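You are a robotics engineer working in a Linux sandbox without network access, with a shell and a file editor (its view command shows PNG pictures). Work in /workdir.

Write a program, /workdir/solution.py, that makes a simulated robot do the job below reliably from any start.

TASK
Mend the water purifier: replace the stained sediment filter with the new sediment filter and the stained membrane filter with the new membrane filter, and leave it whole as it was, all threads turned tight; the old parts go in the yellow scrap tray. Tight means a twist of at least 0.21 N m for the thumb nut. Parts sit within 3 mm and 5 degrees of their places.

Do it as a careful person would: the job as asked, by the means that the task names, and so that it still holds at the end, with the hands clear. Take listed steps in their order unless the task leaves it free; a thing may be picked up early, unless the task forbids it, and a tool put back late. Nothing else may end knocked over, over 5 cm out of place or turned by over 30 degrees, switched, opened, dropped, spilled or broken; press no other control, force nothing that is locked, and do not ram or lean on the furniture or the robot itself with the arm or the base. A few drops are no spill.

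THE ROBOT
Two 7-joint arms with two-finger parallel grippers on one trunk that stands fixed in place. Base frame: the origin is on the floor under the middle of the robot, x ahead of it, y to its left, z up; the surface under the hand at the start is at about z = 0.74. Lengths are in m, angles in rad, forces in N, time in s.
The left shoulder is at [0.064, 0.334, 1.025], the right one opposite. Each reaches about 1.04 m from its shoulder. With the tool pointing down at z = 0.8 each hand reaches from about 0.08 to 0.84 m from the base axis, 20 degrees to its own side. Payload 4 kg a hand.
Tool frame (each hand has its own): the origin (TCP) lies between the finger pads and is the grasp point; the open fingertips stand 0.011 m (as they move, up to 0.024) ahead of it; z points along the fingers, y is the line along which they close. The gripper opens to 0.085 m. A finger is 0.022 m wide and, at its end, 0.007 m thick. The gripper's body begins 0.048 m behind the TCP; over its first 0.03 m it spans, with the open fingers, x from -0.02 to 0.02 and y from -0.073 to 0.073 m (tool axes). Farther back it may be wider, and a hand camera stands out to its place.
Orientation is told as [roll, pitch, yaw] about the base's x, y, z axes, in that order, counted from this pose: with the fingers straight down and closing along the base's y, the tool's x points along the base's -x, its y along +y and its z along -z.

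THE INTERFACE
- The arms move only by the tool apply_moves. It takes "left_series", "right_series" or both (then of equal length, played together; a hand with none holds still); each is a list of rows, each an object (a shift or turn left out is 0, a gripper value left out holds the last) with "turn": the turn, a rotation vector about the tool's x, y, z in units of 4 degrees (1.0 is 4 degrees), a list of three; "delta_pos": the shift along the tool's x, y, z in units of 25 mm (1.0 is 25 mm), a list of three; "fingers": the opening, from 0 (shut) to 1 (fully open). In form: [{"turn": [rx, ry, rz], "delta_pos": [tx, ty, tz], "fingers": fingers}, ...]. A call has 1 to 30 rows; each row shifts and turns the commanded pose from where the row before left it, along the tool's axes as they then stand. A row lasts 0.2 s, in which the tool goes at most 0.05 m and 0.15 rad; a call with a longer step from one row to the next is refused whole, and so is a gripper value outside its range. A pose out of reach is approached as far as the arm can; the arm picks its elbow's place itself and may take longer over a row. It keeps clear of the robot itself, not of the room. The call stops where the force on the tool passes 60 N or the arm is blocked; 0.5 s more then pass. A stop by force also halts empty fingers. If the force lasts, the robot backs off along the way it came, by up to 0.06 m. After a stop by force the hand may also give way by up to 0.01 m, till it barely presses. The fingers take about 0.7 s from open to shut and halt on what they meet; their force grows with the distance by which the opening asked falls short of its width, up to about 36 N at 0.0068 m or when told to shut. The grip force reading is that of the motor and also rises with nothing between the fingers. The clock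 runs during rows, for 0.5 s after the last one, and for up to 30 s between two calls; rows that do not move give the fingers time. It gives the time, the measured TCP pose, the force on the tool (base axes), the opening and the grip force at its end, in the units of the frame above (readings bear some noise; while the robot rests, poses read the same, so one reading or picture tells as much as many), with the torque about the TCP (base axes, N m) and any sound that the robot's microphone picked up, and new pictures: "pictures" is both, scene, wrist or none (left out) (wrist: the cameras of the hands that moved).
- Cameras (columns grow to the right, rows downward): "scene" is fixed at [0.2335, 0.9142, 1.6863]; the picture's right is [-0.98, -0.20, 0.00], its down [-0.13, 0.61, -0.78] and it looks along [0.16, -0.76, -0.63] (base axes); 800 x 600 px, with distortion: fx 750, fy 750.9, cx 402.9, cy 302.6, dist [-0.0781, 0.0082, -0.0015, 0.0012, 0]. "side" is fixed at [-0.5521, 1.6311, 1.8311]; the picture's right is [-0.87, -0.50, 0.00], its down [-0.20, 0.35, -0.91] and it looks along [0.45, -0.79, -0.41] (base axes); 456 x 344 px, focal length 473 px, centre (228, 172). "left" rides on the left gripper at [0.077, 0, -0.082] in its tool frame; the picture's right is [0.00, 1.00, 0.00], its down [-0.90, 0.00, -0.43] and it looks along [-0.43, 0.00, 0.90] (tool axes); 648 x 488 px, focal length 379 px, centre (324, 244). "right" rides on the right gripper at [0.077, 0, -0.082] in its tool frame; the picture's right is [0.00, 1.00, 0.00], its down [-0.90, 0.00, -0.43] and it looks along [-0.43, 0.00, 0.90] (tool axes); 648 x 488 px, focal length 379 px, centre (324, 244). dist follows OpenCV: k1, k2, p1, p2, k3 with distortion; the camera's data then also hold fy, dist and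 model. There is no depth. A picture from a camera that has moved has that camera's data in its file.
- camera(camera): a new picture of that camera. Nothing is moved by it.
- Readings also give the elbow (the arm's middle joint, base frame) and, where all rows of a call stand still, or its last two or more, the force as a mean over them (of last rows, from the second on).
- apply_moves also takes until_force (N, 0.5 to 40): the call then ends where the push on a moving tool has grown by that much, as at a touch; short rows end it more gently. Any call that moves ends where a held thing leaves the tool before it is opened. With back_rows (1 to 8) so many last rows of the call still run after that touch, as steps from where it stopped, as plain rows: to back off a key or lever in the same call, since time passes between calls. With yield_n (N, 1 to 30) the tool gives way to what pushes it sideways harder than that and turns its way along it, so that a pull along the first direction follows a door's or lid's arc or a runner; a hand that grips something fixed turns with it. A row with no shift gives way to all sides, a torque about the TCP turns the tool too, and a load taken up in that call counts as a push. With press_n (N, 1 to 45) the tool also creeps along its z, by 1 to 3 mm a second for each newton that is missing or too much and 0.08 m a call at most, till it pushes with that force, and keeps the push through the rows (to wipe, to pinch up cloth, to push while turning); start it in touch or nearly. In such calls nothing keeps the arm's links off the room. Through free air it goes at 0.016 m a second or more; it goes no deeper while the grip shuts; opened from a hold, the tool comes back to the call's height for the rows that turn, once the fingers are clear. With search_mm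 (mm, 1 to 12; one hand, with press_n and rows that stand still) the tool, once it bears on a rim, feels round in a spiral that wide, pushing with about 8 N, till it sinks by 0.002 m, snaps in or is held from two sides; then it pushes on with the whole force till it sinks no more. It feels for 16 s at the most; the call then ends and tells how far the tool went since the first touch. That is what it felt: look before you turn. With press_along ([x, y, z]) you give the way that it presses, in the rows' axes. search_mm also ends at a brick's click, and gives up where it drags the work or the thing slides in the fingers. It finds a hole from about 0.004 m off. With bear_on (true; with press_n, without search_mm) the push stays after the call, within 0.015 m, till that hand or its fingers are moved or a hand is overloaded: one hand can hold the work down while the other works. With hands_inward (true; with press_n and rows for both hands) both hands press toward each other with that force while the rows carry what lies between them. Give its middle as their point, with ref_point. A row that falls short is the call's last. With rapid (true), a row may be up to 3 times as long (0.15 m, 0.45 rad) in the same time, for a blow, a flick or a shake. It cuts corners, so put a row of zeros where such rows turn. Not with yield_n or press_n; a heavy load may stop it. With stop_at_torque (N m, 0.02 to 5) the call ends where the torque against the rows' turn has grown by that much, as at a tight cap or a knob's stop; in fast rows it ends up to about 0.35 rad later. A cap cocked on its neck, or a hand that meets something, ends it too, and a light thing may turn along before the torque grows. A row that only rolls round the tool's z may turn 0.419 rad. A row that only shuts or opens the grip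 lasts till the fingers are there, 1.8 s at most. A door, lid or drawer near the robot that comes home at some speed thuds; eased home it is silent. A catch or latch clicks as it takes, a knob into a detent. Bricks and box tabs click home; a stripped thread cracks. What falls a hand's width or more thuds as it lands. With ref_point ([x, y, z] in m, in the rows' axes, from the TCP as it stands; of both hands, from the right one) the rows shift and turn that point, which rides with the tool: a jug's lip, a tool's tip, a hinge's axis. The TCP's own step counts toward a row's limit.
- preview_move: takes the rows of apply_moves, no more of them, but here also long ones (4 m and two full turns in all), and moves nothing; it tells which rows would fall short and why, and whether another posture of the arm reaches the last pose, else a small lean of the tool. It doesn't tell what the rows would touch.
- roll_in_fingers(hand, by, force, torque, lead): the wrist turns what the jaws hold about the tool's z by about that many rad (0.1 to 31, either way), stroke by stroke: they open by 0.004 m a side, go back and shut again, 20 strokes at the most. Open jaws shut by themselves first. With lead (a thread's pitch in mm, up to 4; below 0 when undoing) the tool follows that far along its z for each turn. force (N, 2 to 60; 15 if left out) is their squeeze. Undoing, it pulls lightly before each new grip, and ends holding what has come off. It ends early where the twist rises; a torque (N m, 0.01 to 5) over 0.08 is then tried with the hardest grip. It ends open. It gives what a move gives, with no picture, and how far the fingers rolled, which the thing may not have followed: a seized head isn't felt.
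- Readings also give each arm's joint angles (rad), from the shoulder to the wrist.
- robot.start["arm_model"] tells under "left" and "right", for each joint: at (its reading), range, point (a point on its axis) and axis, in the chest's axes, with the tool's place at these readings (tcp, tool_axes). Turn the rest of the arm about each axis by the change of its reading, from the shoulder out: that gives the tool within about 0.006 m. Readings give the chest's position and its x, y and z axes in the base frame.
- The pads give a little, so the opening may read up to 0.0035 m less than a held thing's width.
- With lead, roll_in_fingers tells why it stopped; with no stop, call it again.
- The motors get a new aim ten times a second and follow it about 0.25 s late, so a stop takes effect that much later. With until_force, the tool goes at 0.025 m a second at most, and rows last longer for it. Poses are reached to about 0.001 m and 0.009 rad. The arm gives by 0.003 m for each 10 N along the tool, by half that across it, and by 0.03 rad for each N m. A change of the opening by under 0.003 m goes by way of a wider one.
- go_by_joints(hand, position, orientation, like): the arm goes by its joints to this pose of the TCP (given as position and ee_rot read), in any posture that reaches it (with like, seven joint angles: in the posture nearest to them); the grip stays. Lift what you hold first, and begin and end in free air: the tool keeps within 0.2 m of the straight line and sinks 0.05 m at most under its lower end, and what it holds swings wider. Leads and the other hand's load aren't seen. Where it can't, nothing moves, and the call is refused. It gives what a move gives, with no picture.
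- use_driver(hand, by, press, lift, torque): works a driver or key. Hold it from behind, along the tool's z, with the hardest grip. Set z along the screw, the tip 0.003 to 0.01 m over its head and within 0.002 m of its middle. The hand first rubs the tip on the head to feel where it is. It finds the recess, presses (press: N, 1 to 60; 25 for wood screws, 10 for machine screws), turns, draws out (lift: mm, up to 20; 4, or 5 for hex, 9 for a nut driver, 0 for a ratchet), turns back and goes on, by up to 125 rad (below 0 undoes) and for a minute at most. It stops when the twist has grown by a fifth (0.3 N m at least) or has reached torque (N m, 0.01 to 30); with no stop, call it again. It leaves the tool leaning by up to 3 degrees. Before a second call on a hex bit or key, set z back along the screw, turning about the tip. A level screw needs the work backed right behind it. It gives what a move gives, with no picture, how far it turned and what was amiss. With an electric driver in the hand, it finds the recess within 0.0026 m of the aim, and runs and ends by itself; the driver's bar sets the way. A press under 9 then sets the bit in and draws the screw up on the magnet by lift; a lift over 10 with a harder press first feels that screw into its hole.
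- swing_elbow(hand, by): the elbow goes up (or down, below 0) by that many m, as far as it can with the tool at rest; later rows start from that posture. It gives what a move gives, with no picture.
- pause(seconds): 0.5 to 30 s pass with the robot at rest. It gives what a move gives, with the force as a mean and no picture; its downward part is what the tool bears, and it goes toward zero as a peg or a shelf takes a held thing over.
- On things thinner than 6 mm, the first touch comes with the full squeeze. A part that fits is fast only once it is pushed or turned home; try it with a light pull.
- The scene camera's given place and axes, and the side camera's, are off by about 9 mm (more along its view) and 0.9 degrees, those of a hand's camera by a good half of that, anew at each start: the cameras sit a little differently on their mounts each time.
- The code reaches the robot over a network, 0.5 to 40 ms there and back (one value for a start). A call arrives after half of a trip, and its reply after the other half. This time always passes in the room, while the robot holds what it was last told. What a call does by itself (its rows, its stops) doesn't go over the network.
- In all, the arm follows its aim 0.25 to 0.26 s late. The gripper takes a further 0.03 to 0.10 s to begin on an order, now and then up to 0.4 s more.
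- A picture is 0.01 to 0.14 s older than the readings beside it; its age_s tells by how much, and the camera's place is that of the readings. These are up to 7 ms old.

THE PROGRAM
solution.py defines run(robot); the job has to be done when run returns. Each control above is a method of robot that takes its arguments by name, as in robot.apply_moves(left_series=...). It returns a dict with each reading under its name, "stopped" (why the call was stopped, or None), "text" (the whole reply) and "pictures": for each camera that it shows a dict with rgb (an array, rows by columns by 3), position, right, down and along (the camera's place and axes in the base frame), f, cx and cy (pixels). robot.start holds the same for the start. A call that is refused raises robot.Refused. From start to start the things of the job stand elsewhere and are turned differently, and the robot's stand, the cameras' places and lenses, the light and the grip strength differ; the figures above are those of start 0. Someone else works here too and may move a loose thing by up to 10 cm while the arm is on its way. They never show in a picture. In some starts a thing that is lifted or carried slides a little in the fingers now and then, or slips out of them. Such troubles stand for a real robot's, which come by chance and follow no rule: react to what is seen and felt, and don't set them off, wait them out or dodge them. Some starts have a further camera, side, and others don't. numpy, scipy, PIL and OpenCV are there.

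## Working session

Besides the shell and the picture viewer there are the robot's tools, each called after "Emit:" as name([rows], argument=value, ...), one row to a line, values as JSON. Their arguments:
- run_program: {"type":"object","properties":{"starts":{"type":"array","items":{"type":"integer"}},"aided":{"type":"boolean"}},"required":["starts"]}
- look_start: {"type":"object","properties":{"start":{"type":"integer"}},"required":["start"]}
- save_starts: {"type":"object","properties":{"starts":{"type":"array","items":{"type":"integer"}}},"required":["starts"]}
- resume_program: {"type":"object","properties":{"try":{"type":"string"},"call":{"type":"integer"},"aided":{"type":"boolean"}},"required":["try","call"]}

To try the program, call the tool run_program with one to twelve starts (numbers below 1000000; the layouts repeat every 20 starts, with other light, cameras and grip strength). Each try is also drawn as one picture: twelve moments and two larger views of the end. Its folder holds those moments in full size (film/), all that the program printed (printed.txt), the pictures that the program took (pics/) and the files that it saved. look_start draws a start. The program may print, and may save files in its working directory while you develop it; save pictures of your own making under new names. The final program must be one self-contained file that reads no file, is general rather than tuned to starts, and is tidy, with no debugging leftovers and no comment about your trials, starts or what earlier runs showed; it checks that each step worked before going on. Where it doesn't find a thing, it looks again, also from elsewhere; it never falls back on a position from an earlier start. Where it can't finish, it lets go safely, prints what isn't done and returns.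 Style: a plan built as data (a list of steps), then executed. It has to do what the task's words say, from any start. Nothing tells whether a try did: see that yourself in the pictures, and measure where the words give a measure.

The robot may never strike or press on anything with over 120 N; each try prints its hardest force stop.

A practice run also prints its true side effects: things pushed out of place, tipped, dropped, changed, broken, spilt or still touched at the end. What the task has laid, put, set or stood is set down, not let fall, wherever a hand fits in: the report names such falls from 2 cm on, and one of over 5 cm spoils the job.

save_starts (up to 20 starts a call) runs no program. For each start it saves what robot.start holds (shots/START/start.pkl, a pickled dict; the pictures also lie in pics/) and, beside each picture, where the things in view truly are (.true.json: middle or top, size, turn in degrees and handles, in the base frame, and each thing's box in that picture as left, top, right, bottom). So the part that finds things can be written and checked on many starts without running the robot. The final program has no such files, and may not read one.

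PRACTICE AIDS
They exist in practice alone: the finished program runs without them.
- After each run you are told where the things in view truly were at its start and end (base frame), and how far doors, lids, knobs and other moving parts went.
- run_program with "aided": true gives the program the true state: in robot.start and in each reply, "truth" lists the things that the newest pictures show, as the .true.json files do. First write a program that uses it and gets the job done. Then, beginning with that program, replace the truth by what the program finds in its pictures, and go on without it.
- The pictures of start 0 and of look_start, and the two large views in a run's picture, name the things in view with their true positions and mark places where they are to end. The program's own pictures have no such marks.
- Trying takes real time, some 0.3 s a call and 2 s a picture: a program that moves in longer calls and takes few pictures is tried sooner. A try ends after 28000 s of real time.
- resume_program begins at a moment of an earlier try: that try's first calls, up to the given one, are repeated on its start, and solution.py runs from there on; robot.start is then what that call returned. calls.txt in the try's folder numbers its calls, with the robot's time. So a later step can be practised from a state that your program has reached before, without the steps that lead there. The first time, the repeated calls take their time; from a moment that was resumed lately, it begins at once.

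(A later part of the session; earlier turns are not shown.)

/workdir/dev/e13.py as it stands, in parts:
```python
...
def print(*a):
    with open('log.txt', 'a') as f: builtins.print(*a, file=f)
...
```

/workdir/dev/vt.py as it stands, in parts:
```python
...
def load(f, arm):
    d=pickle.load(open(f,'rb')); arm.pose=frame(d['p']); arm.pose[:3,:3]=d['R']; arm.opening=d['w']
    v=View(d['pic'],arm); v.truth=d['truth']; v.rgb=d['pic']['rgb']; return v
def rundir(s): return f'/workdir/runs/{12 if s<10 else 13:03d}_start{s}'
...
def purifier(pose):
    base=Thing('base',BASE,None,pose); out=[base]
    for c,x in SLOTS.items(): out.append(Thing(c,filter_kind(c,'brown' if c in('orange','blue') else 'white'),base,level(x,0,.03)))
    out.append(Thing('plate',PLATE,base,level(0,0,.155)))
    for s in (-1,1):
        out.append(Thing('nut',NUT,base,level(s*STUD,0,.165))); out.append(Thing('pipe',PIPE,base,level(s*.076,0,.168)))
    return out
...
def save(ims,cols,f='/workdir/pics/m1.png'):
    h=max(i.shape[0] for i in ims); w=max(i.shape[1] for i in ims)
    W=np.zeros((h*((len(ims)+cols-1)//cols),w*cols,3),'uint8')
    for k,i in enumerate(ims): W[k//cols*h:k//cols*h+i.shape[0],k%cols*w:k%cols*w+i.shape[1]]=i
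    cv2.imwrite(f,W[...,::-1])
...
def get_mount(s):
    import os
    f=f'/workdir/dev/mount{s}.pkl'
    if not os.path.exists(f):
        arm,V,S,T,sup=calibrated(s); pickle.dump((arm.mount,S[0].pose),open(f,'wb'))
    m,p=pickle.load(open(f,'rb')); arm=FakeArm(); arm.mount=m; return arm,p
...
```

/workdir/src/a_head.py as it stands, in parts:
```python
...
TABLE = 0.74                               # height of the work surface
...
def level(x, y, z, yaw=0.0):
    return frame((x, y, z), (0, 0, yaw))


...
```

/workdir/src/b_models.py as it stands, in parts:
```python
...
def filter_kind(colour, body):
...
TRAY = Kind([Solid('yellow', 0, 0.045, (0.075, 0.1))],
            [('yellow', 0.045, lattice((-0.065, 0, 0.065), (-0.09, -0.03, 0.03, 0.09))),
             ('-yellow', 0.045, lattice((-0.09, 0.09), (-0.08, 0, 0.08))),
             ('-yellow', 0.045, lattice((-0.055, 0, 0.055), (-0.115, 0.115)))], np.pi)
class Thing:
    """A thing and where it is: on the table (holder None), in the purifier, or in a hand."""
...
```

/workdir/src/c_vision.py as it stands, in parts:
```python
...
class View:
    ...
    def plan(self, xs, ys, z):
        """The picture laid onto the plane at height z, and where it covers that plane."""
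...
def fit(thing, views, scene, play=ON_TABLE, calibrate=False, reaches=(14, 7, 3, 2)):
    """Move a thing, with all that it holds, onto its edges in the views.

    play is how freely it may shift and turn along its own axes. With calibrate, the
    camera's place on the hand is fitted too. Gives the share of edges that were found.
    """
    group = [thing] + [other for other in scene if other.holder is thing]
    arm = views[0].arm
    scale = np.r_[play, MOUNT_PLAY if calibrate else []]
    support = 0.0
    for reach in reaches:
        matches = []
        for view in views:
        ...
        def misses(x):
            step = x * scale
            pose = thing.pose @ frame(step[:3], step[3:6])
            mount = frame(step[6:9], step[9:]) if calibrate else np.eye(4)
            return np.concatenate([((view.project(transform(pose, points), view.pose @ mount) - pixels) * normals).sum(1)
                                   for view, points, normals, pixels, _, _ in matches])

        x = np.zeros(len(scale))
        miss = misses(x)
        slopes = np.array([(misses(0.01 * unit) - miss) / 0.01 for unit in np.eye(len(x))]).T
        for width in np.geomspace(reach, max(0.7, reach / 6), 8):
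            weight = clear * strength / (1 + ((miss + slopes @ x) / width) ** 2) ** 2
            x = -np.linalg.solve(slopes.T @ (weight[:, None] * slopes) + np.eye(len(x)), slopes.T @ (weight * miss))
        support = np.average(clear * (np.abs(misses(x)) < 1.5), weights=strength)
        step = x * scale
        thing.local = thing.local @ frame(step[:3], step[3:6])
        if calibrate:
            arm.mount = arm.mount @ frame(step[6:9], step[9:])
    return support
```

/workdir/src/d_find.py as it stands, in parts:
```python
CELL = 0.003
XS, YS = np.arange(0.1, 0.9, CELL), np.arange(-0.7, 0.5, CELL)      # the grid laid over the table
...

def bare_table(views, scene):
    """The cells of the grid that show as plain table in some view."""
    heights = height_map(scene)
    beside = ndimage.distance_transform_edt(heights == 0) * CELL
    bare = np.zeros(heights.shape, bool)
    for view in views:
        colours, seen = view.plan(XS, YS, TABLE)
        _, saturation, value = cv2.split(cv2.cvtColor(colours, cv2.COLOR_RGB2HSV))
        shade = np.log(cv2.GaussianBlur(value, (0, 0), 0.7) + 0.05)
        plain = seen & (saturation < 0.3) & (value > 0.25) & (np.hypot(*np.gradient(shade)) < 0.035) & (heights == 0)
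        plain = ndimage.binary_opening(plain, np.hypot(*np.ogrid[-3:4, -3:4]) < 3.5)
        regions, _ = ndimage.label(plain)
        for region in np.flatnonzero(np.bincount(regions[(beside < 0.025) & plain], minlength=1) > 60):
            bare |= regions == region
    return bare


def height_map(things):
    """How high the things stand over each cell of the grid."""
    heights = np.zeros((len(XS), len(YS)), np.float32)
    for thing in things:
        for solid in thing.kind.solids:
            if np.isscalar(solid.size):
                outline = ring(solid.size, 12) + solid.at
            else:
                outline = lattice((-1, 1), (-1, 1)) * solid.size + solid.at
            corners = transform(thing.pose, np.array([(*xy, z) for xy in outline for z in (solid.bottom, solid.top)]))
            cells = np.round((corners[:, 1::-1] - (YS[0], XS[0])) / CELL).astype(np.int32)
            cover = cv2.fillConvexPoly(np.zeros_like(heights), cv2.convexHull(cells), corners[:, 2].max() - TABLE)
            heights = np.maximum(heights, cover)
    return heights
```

View /workdir/pics/m1.png

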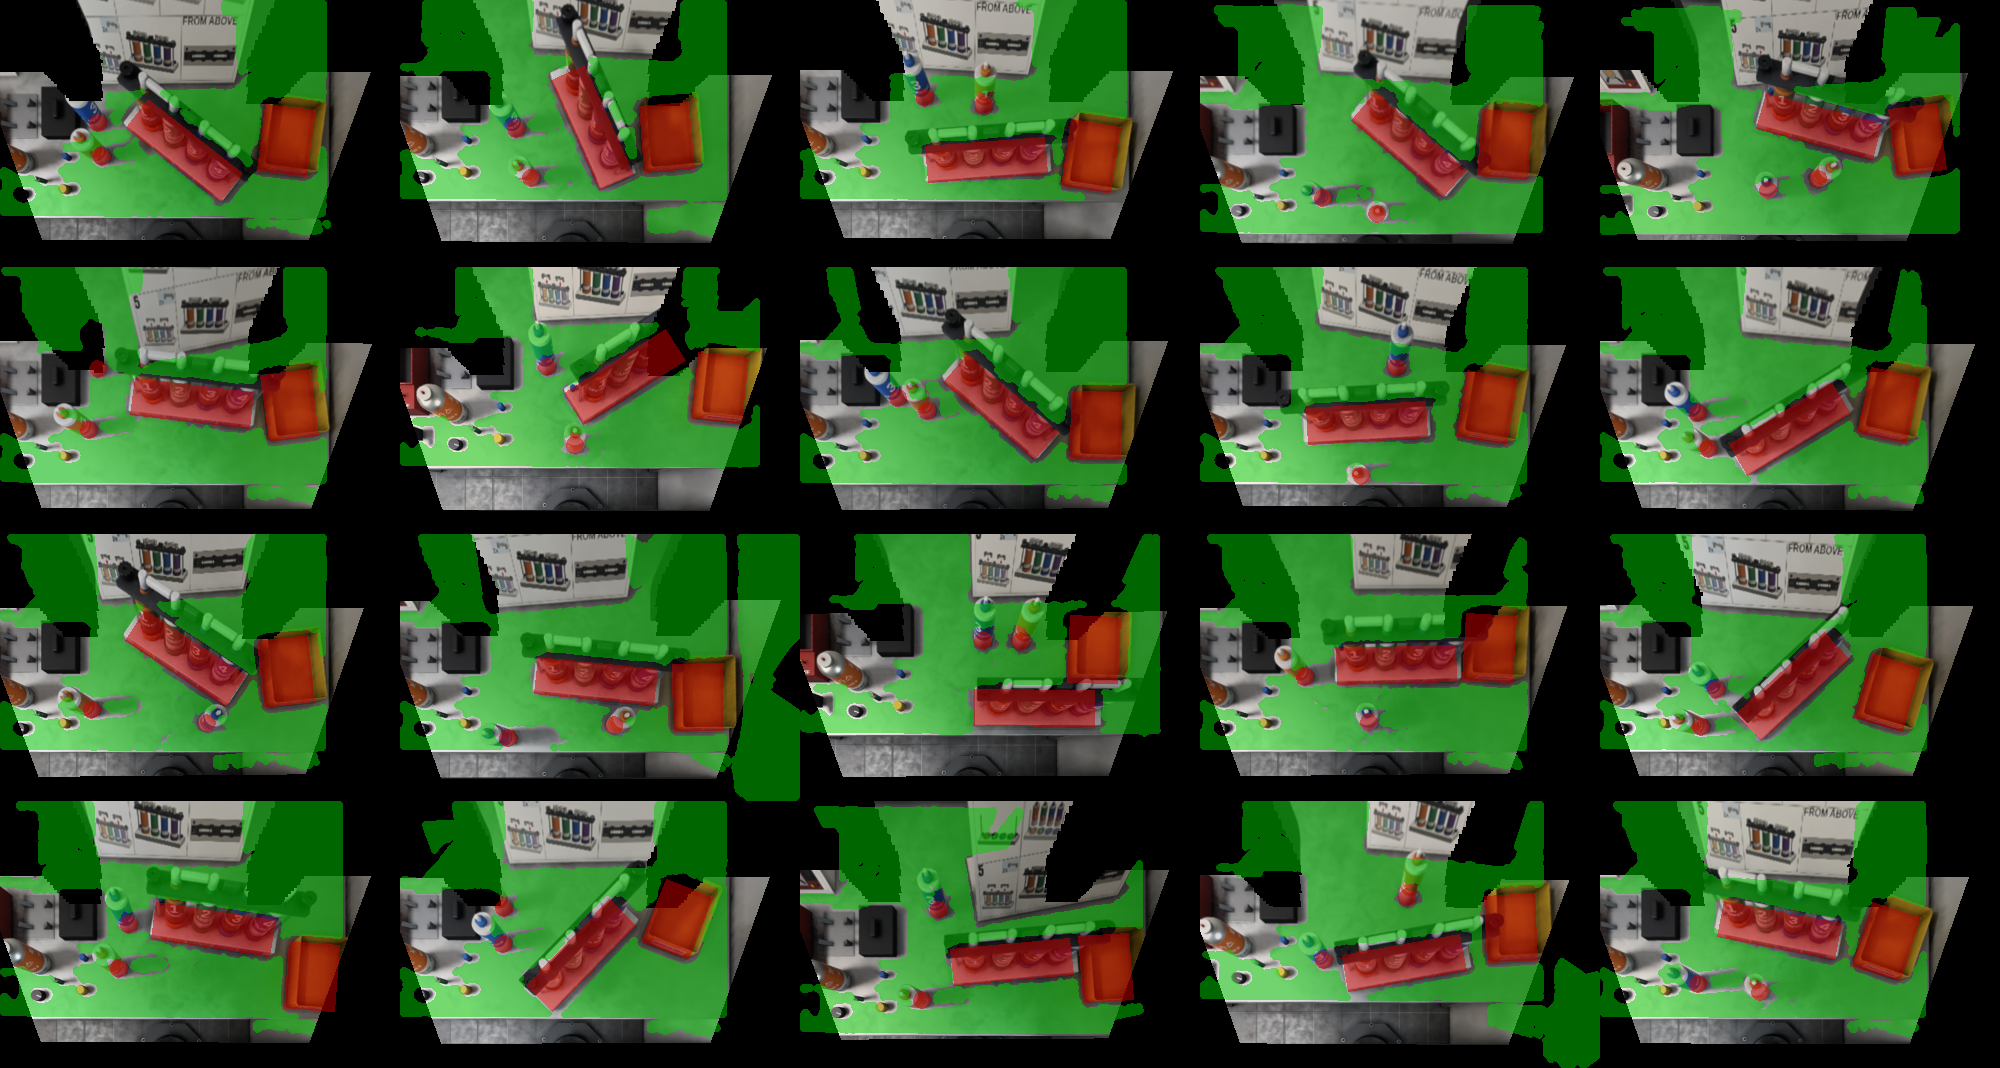

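```bash
cd /workdir; python3 - <<'E'
s=open('src/d_find.py').read()
a=s.index('def bare_table'); b=s.index('def height_map')
s=s[:a]+s[b:]+'''def disc(radius):
    cells = int(radius / CELL)
    return np.hypot(*np.ogrid[-cells:cells + 1, -cells:cells + 1]) < cells + 0.5


def distance_to(cells):
    """The distance from each cell of the grid to the marked ones; below 0 within them."""
    return (ndimage.distance_transform_edt(~cells) - ndimage.distance_transform_edt(cells)) * CELL


def lookup(grid, places, points):
    """The least value of a grid under a set of points, laid out at each of the places."""
    cells = np.round((places[:, None] + points - (XS[0], YS[0])) / CELL).astype(int)
    return grid[cells[..., 0].clip(0, len(XS) - 1), cells[..., 1].clip(0, len(YS) - 1)].min(1)


class Table:
    """Where the table is bare, and what stands on and around it besides the things of the job."""

    def __init__(self, views, scene):
        beside = distance_to(height_map(scene) > 0)
        self.bare = np.zeros(beside.shape, bool)
        steps = []
        for view in views:
            colours, seen = view.plan(XS, YS, TABLE)
            _, saturation, value = cv2.split(cv2.cvtColor(colours, cv2.COLOR_RGB2HSV))
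            step = np.abs(np.gradient(np.log(cv2.GaussianBlur(value, (0, 0), 0.7) + 0.05)))
            plain = seen & (saturation < 0.3) & (value > 0.25) & (np.hypot(*step) < 0.035) & (beside > 0)
            regions, _ = ndimage.label(ndimage.binary_opening(plain, disc(0.01)))
            touching = np.bincount(regions[beside < 0.025], minlength=regions.max() + 1) > 60
            self.bare |= touching[regions] & (regions > 0)
            steps.append(np.ma.array(step, mask=[~seen] * 2))
        front, wall = (self.border(steps, beside < 0, axis) for axis in (0, 1))
        self.wall = YS[wall]
        self.bare = ndimage.binary_closing(self.bare, disc(0.007))
        self.bare[:front + 2], self.bare[:, :wall + 2] = False, False
        self.clutter = np.where(ndimage.binary_opening(~self.bare & (beside > 0.015), disc(0.007)), 0.22, 0.0)
        self.clutter[:front + 6], self.clutter[:, :wall + 2] = 0.0, np.inf

    @staticmethod
    def border(steps, taken, axis):
        """The first long straight edge before the things: the table's front (axis 0) or the wall's foot (1)."""
        lines = np.ma.array([np.ma.median(step[axis], axis=1 - axis) for step in steps]).mean(0).filled(1.0)
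        first = np.flatnonzero(taken.any(1 - axis))[0]
        return max(np.flatnonzero(lines[:first] > 0.04), default=0)


'''
open('src/d_find.py','w').write(s)
s=open('src/c_vision.py').read()
s=s.replace("""        support = np.average(clear * (np.abs(misses(x)) < 1.5), weights=strength)
""","""        found = clear * (np.abs(misses(x)) < 1.5)
        telling = strength[:, None] * slopes[:, :2] ** 2
        telling /= (telling / strength[:, None]).max(0)
        support = (found @ telling / np.maximum(telling.sum(0), 3)).min()
""").replace("Gives the share of edges that were found.","Gives the share of the expected edges that\n    were found, along whichever of its x and y axes they tell less about.")
open('src/c_vision.py','w').write(s)
E
cat > dev/t5.py <<'E'
exec(open('/workdir/dev/vt.py').read())
ims=[]
for s in range(20):
    arm,p=get_mount(s); V=[load(f,arm) for f in sorted(glob.glob(rundir(s)+'/shot_[RC]?.pkl'))]
    truth={x['name']:x for v in V for x in v.truth}
    S=purifier(p); sc=truth['scrap']; S.append(Thing('tray',TRAY,None,level(*sc['top'][:2],TABLE,np.radians(sc['yaw']+90)+np.pi/2*0)))
    S[-1].local=S[-1].local@level(0,0,0,np.pi/2)
    for n in('sediment filter','membrane filter'): S.append(Thing(n,filter_kind('blue','white'),None,level(*truth[n]['centre'][:2],TABLE)))
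    T=Table(V,S); H=height_map(S)
    sups=[fit(t,V[-4:],S) for t in [S[0]]+S[-3:]]
    print(s,'wall %.3f'%T.wall,'front %.3f'%XS[np.flatnonzero(T.bare.any(1))[0]],np.round(np.array(sups)*100),end=' | ')
    im=np.zeros(H.shape+(3,)); im[T.bare]=(0,.6,0); im[T.clutter>0]=(0,0,.7); im[T.clutter>1]=(.5,.5,.5); im[H>0]=(.8,0,0)
    ims.append((im[::-1,::-1]*255).astype('uint8'))
save(ims,5)
E
python3 dev/t5.py
```

```text
0 wall -0.484 front 0.256 [70. 56. 51. 67.] | 1 wall -0.484 front 0.304 [71. 58. 69. 60.] | 2 wall -0.484 front 0.304 [67. 50. 57. 73.] | 3 wall -0.535 front 0.208 [60. 26. 61. 57.] | 4 wall -0.583 front 0.205 [73. 50. 64. 69.] | 5 wall -0.484 front 0.256 [69. 47. 56. 67.] | 6 wall -0.583 front 0.307 [73. 59. 65. 76.] | 7 wall -0.484 front 0.256 [66. 30. 42. 75.] | 8 wall -0.487 front 0.250 [54. 49. 65. 68.] | 9 wall -0.484 front 0.256 [64. 50. 48. 55.] | 10 wall -0.484 front 0.253 [74. 69. 64. 86.] | 11 wall -0.484 front 0.253 [70. 59. 70. 54.] | 12 wall -0.583 front 0.319 [73. 53. 58. 76.] | 13 wall -0.484 front 0.256 [68. 52. 55. 78.] | 14 wall -0.484 front 0.256 [76. 46. 50. 67.] | 15 wall -0.532 front 0.256 [74. 46. 72. 76.] | 16 wall -0.484 front 0.256 [81. 61. 57. 72.] | 17 wall -0.535 front 0.205 [67. 46. 50. 82.] | 18 wall -0.535 front 0.304 [66. 43. 58. 58.] | 19 wall -0.484 front 0.256 [69. 48. 68. 58.] | 
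```

View /workdir/pics/m1.png

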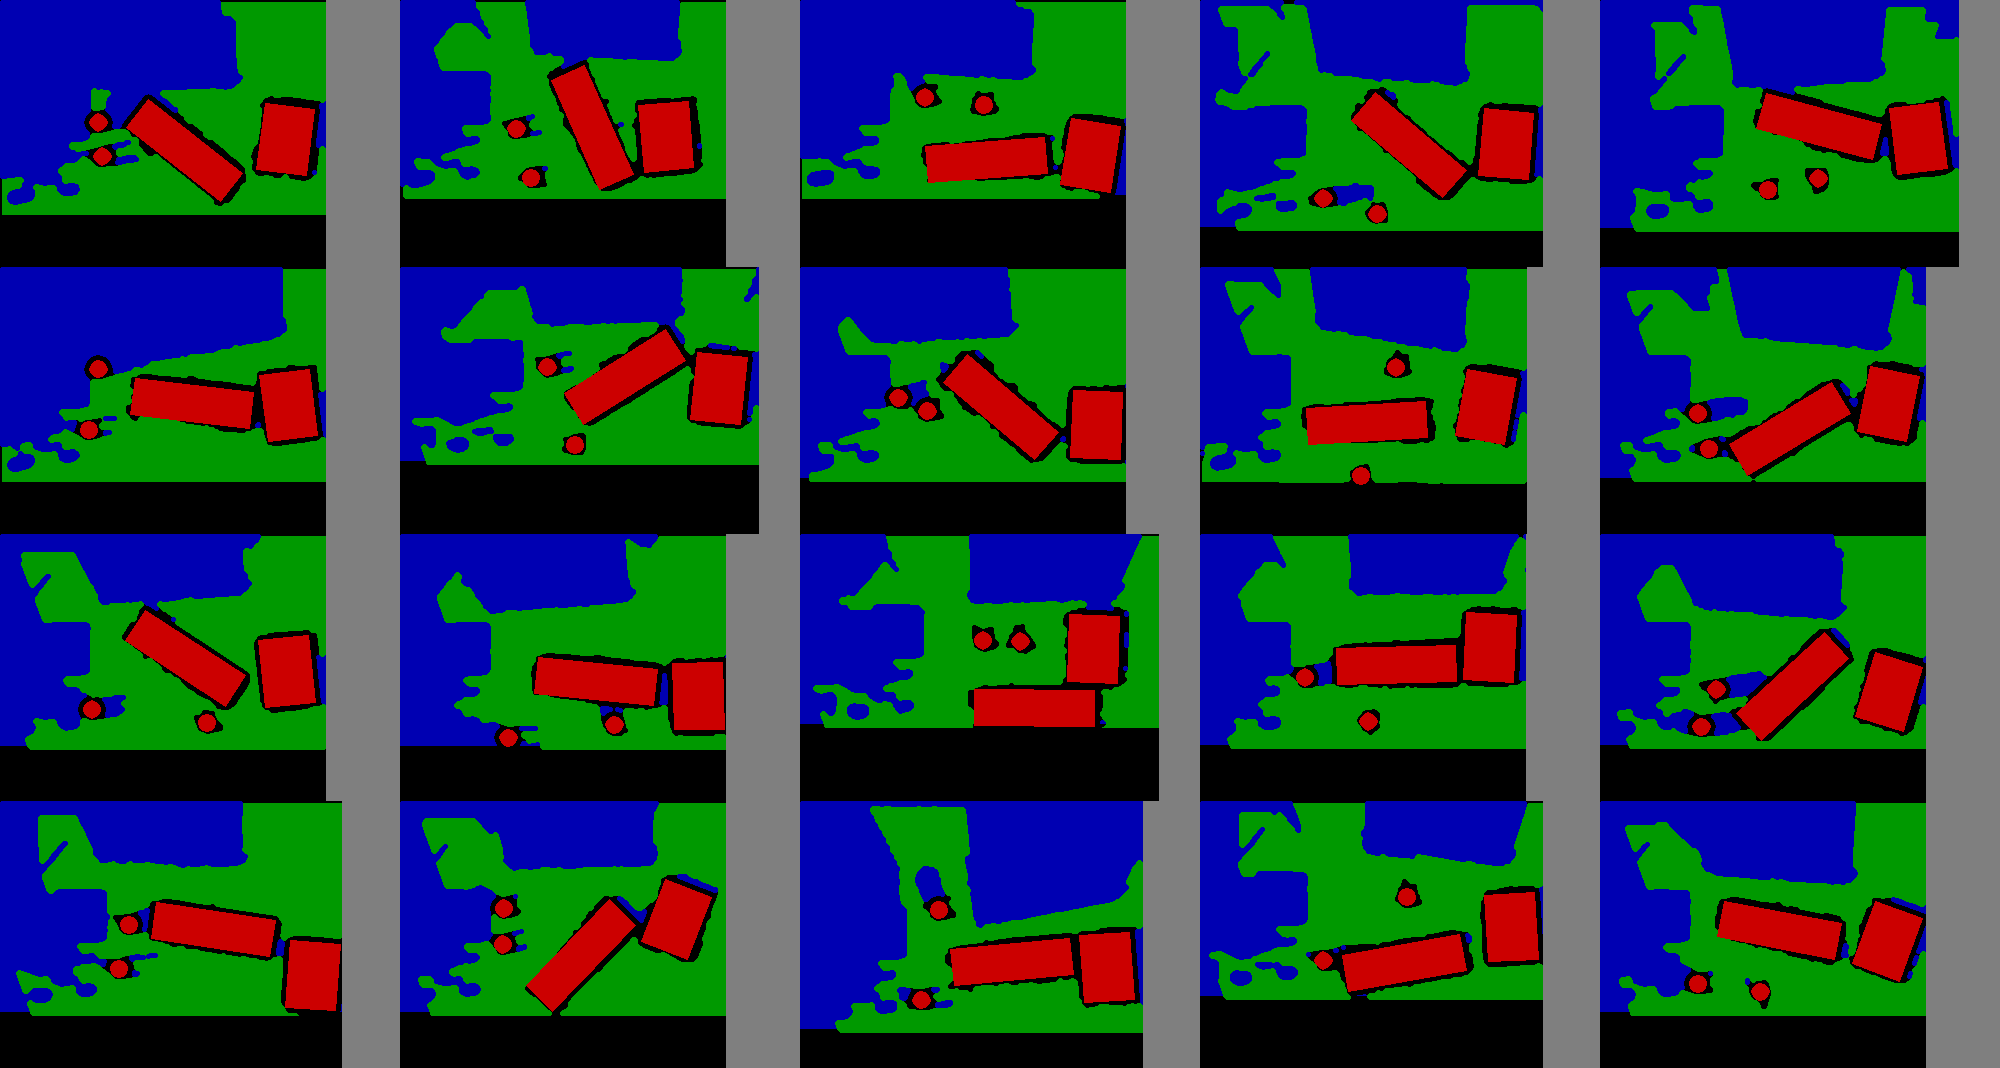

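```bash
cd /workdir; ls; ls src dev runs; cat src/a_head.py src/b_models.py
```

```text
dev
pics
runs
shots
solution.py
src
start0
dev:
base.py
e1.py
e10.py
e12.py
e13.py
e2.py
e3.py
e4.py
e5.py
e6.py
e7.py
e8.py
e9.py
kin.py
last.sh
mont.py
mount0.pkl
mount1.pkl
mount10.pkl
mount11.pkl
mount12.pkl
mount13.pkl
mount14.pkl
mount15.pkl
mount16.pkl
mount17.pkl
mount18.pkl
mount19.pkl
mount2.pkl
mount3.pkl
mount4.pkl
mount5.pkl
mount6.pkl
mount7.pkl
mount8.pkl
mount9.pkl
show.py
t1.py
t2.py
t3.py
t4.py
t5.py
vt.py

runs:
002_start0
003_start0
004_start0
005_start0
006_start0
007_start0
008_start0
009_start12
010_start0
011_start0
012_start0
012_start1
012_start2
012_start3
012_start4
012_start5
012_start6
012_start7
012_start8
012_start9
013_start10
013_start11
013_start12
013_start13
013_start14
013_start15
013_start16
013_start17
013_start18
013_start19

src:
a_head.py
b_models.py
c_vision.py
d_find.py
"""Mend the water purifier: replace its sediment filter and its membrane filter.

The hand cameras find each thing by fitting a model of plain solids to the edges in
their pictures. The job itself is the list PLAN near the end of this file.
"""
from dataclasses import dataclass

import cv2
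import numpy as np
from scipy import ndimage
from scipy.optimize import least_squares
from scipy.spatial.transform import Rotation

TABLE = 0.74                               # height of the work surface
DOWN = np.diag([-1.0, 1.0, -1.0])          # tool axes at roll = pitch = yaw = 0


class Trouble(Exception):
    """Something that keeps a step from being done."""


# ---------------------------------------------------------------- frames

def frame(position=(0, 0, 0), turn=(0, 0, 0)):
    """A 4 x 4 frame from a position and a rotation vector."""
    out = np.eye(4)
    out[:3, :3] = Rotation.from_rotvec(turn).as_matrix()
    out[:3, 3] = position
    return out


def level(x, y, z, yaw=0.0):
    return frame((x, y, z), (0, 0, yaw))


def tool_down(x, y, z, yaw=0.0):
    """The pose of a tool that points straight down."""
    out = level(x, y, z, yaw)
    out[:3, :3] = out[:3, :3] @ DOWN
    return out


def shifted(pose, by):
    return frame(by) @ pose


def at_height(pose, z):
    return shifted(pose, (0, 0, z - pose[2, 3]))


def transform(pose, points):
    return points @ pose[:3, :3].T + pose[:3, 3]


def heading(pose):
    """The yaw of a thing or a tool, read from its y axis."""
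    return np.arctan2(-pose[0, 1], pose[1, 1])


def wrap(angle, period=2 * np.pi):
    return (angle + period / 2) % period - period / 2


def apart(a, b):
    """The level distance between two frames."""
    return np.hypot(*(a[:2, 3] - b[:2, 3]))


def ring(radius, count=8, x=0.0):
    angles = np.arange(count) * 2 * np.pi / count
    return np.c_[x + radius * np.cos(angles), radius * np.sin(angles)]


def lattice(xs, ys):
    return np.array([(x, y) for x in xs for y in ys], float)


# ---------------------------------------------------------------- models

PAINT = {'table': (0.62, 0.62, 0.62), 'white': (0.95, 0.95, 0.95), 'steel': (0.7, 0.7, 0.7),
         'slate': (0.27, 0.28, 0.3), 'black': (0.15, 0.15, 0.16), 'brown': (0.5, 0.32, 0.18),
         'orange': (0.85, 0.45, 0.15), 'green': (0.2, 0.58, 0.33), 'blue': (0.15, 0.42, 0.75),
         'purple': (0.45, 0.25, 0.58), 'yellow': (0.72, 0.58, 0.1), 'hand': (np.nan,) * 3}
HUES = {'orange': (24, 12), 'yellow': (48, 10), 'green': (145, 25), 'blue': (213, 16), 'purple': (275, 22)}


@dataclass
class Solid:
    """An upright cylinder (size: radius) or box (size: half lengths), with holes (x, radius)."""
    paint: str
    bottom: float
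    top: float
    size: object
    at: tuple = (0.0, 0.0)
    holes: tuple = ()

    def hit(self, eye, rays):
        """How far each ray from the eye goes till it meets the solid."""
        start = eye - (*self.at, 0)

        def slab(axis, low, high):
            return np.sort((np.array([[low], [high]]) - start[axis]) / rays[:, axis], axis=0)

        def tube(x, radius):
            offset = start[:2] - (x, 0)
            a, b = (rays[:, :2] ** 2).sum(1), rays[:, :2] @ offset
            root = np.sqrt(b * b - a * (offset @ offset - radius ** 2))
            return np.array([-b - root, -b + root]) / a

        with np.errstate(all='ignore'):
            spans = [slab(2, self.bottom, self.top)]
            if np.isscalar(self.size):
                spans.append(tube(0, self.size))
            else:
                spans += [slab(axis, -half, half) for axis, half in enumerate(self.size)]
            near, far = np.max([s[0] for s in spans], 0), np.min([s[1] for s in spans], 0)
            for hole in self.holes:
                enter, leave = tube(*hole)
                near = np.where((enter < near) & (near < leave), leave, near)
            return np.where((near < far) & (near > 0), near, np.inf)

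    def outline(self, eye, step):
        """Points, with their directions, on the lines that may show as edges from the eye."""
        rims, posts = [], []
        circles = list(self.holes)
        if np.isscalar(self.size):
            circles.append((0, self.size))
            away = eye[:2] - self.at
            if np.hypot(*away) > self.size:
                angles = np.arctan2(away[1], away[0]) + np.array([-1, 1]) * np.arccos(self.size / np.hypot(*away))
                posts = self.size * np.c_[np.cos(angles), np.sin(angles)]
        else:
            corners = np.array([(-1, -1), (1, -1), (1, 1), (-1, 1)]) * self.size
            for a, b in zip(corners, np.roll(corners, 1, 0)):
                length = np.hypot(*(b - a))
                along = np.arange(0.005, length - 0.0049, step)[:, None]
                rims.append((a + along * (b - a) / length, np.tile((b - a) / length, (len(along), 1))))
        for x, radius in circles:
            unit = ring(1, int(max(8, 2 * np.pi * radius / step)))
            rims.append((radius * unit + (x, 0), unit[:, ::-1] * (-1, 1)))
        lines = [np.c_[xy, np.full(len(xy), z), way, np.zeros(len(xy))]
                 for xy, way in rims for z in (self.bottom, self.top)]
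        lines += [[(*xy, z, 0, 0, 1)] for xy in posts for z in np.arange(self.bottom + step, self.top, 2 * step)]
        lines = np.concatenate(lines)
        return lines[:, :3] + (*self.at, 0), lines[:, 3:]


@dataclass
class Kind:
    """A kind of thing, in a frame at the middle of its foot."""
    solids: list
    marks: list                 # (look, height, points) for the coarse search; '-' negates a look
    period: float               # the turn after which it looks the same; 0 if it is round
    grip: float = 0.0           # height of the grasp point
    width: float = 0.0          # the opening that reads while it is held
    opening: float = 0.0        # the opening with which the hand comes and goes


def filter_kind(colour, body):
    solids = [Solid(body, 0, 0.1243, 0.0252), Solid(colour if body == 'white' else body, 0.04, 0.1128, 0.0256),
              Solid(colour, 0.12, 0.137, 0.0118), Solid(body, 0.13, 0.151, 0.005)]
    marks = [(colour, 0.137, ring(0.0085))]
    if body == 'white':
        marks += [(colour, 0.08, ring(0.008)), ('white', 0.124, ring(0.02))]
    else:
        marks += [('orange', 0.124, ring(0.02))]
    return Kind(solids, marks, 0, grip=0.115, width=0.049, opening=0.08)


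SLOTS = {'orange': -0.114, 'green': -0.038, 'blue': 0.038, 'purple': 0.114}
STUD = 0.16
BASE = Kind([Solid('white', 0, 0.031, (0.1793, 0.0544))]
            + [Solid(colour, 0.03, 0.048, 0.031, (x, 0), ((0, 0.026),)) for colour, x in SLOTS.items()]
            + [Solid('steel', 0.03, 0.178, 0.004, (x, 0)) for x in (-STUD, STUD)]
            + [Solid('blue', 0.03, 0.042, 0.0076, (x, 0.038)) for x in (-STUD, STUD)],
            [(colour, 0.045, ring(0.028, x=x)) for colour, x in SLOTS.items()], 2 * np.pi)
PLATE = Kind([Solid('slate', 0, 0.01, (0.1752, 0.024),
                    holes=tuple((x, 0.0122) for x in SLOTS.values()) + ((-STUD, 0.0048), (STUD, 0.0048))),
              Solid('slate', 0.01, 0.034, (0.017, 0.006))],
             [('dark', 0.01, lattice(np.linspace(-0.165, 0.165, 12), (-0.017, 0.017))),
              ('-dark', 0.01, lattice(np.linspace(-0.15, 0.15, 6), (-0.034, 0.034))),
              ('-dark', 0.01, lattice((-0.187, 0.187), (-0.012, 0.012)))],
             np.pi, grip=0.038, width=0.012, opening=0.036)
NUT = Kind([Solid('black', 0, 0.006, 0.009), Solid('black', 0.006, 0.0175, 0.0147)],
           [('dark', 0.0175, ring(0.009)), ('-dark', 0.0175, ring(0.024, 12))],
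           0, grip=0.028, width=0.028, opening=0.044)
PIPE = Kind([Solid('white', 0.02, 0.0265, (0.038, 0.007)), Solid('white', 0.0155, 0.0285, (0.038, 0.004))]
            + [Solid(paint, bottom, top, radius, (x, 0)) for x in (-0.038, 0.038)
               for paint, bottom, top, radius in (('blue', 0, 0.0022, 0.0098), ('white', 0.001, 0.029, 0.0095))],
            [('pale', 0.029, lattice(np.linspace(-0.04, 0.04, 9), (0,))),
             ('-pale', 0.029, lattice(np.linspace(-0.024, 0.024, 4), (-0.013, 0.013))),
             ('-pale', 0.029, lattice((-0.055, 0.055), (0,)))],
            np.pi, grip=0.03, width=0.0136, opening=0.04)
TRAY = Kind([Solid('yellow', 0, 0.045, (0.075, 0.1))],
            [('yellow', 0.045, lattice((-0.065, 0, 0.065), (-0.09, -0.03, 0.03, 0.09))),
             ('-yellow', 0.045, lattice((-0.09, 0.09), (-0.08, 0, 0.08))),
             ('-yellow', 0.045, lattice((-0.055, 0, 0.055), (-0.115, 0.115)))], np.pi)


class Thing:
    """A thing and where it is: on the table (holder None), in the purifier, or in a hand."""

    def __init__(self, name, kind, holder=None, local=None):
        self.name, self.kind, self.holder, self.local = name, kind, holder, local

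    @property
    def pose(self):
        return self.local if self.holder is None else self.holder.pose @ self.local

    def put(self, pose, holder=None):
        self.holder = holder
        self.local = pose if holder is None else np.linalg.inv(holder.pose) @ pose


def finger_solids(opening):
    """The fingers in the tool frame, a little too large."""
    inner = opening / 2
    return [solid for side in (-1, 1) for solid in (
        Solid('hand', -0.03, 0.026, (0.012, 0.009), (0, side * (inner + 0.008))),
        Solid('hand', -0.06, -0.008, (0.021, 0.04), (0, side * (inner + 0.04))))]
```

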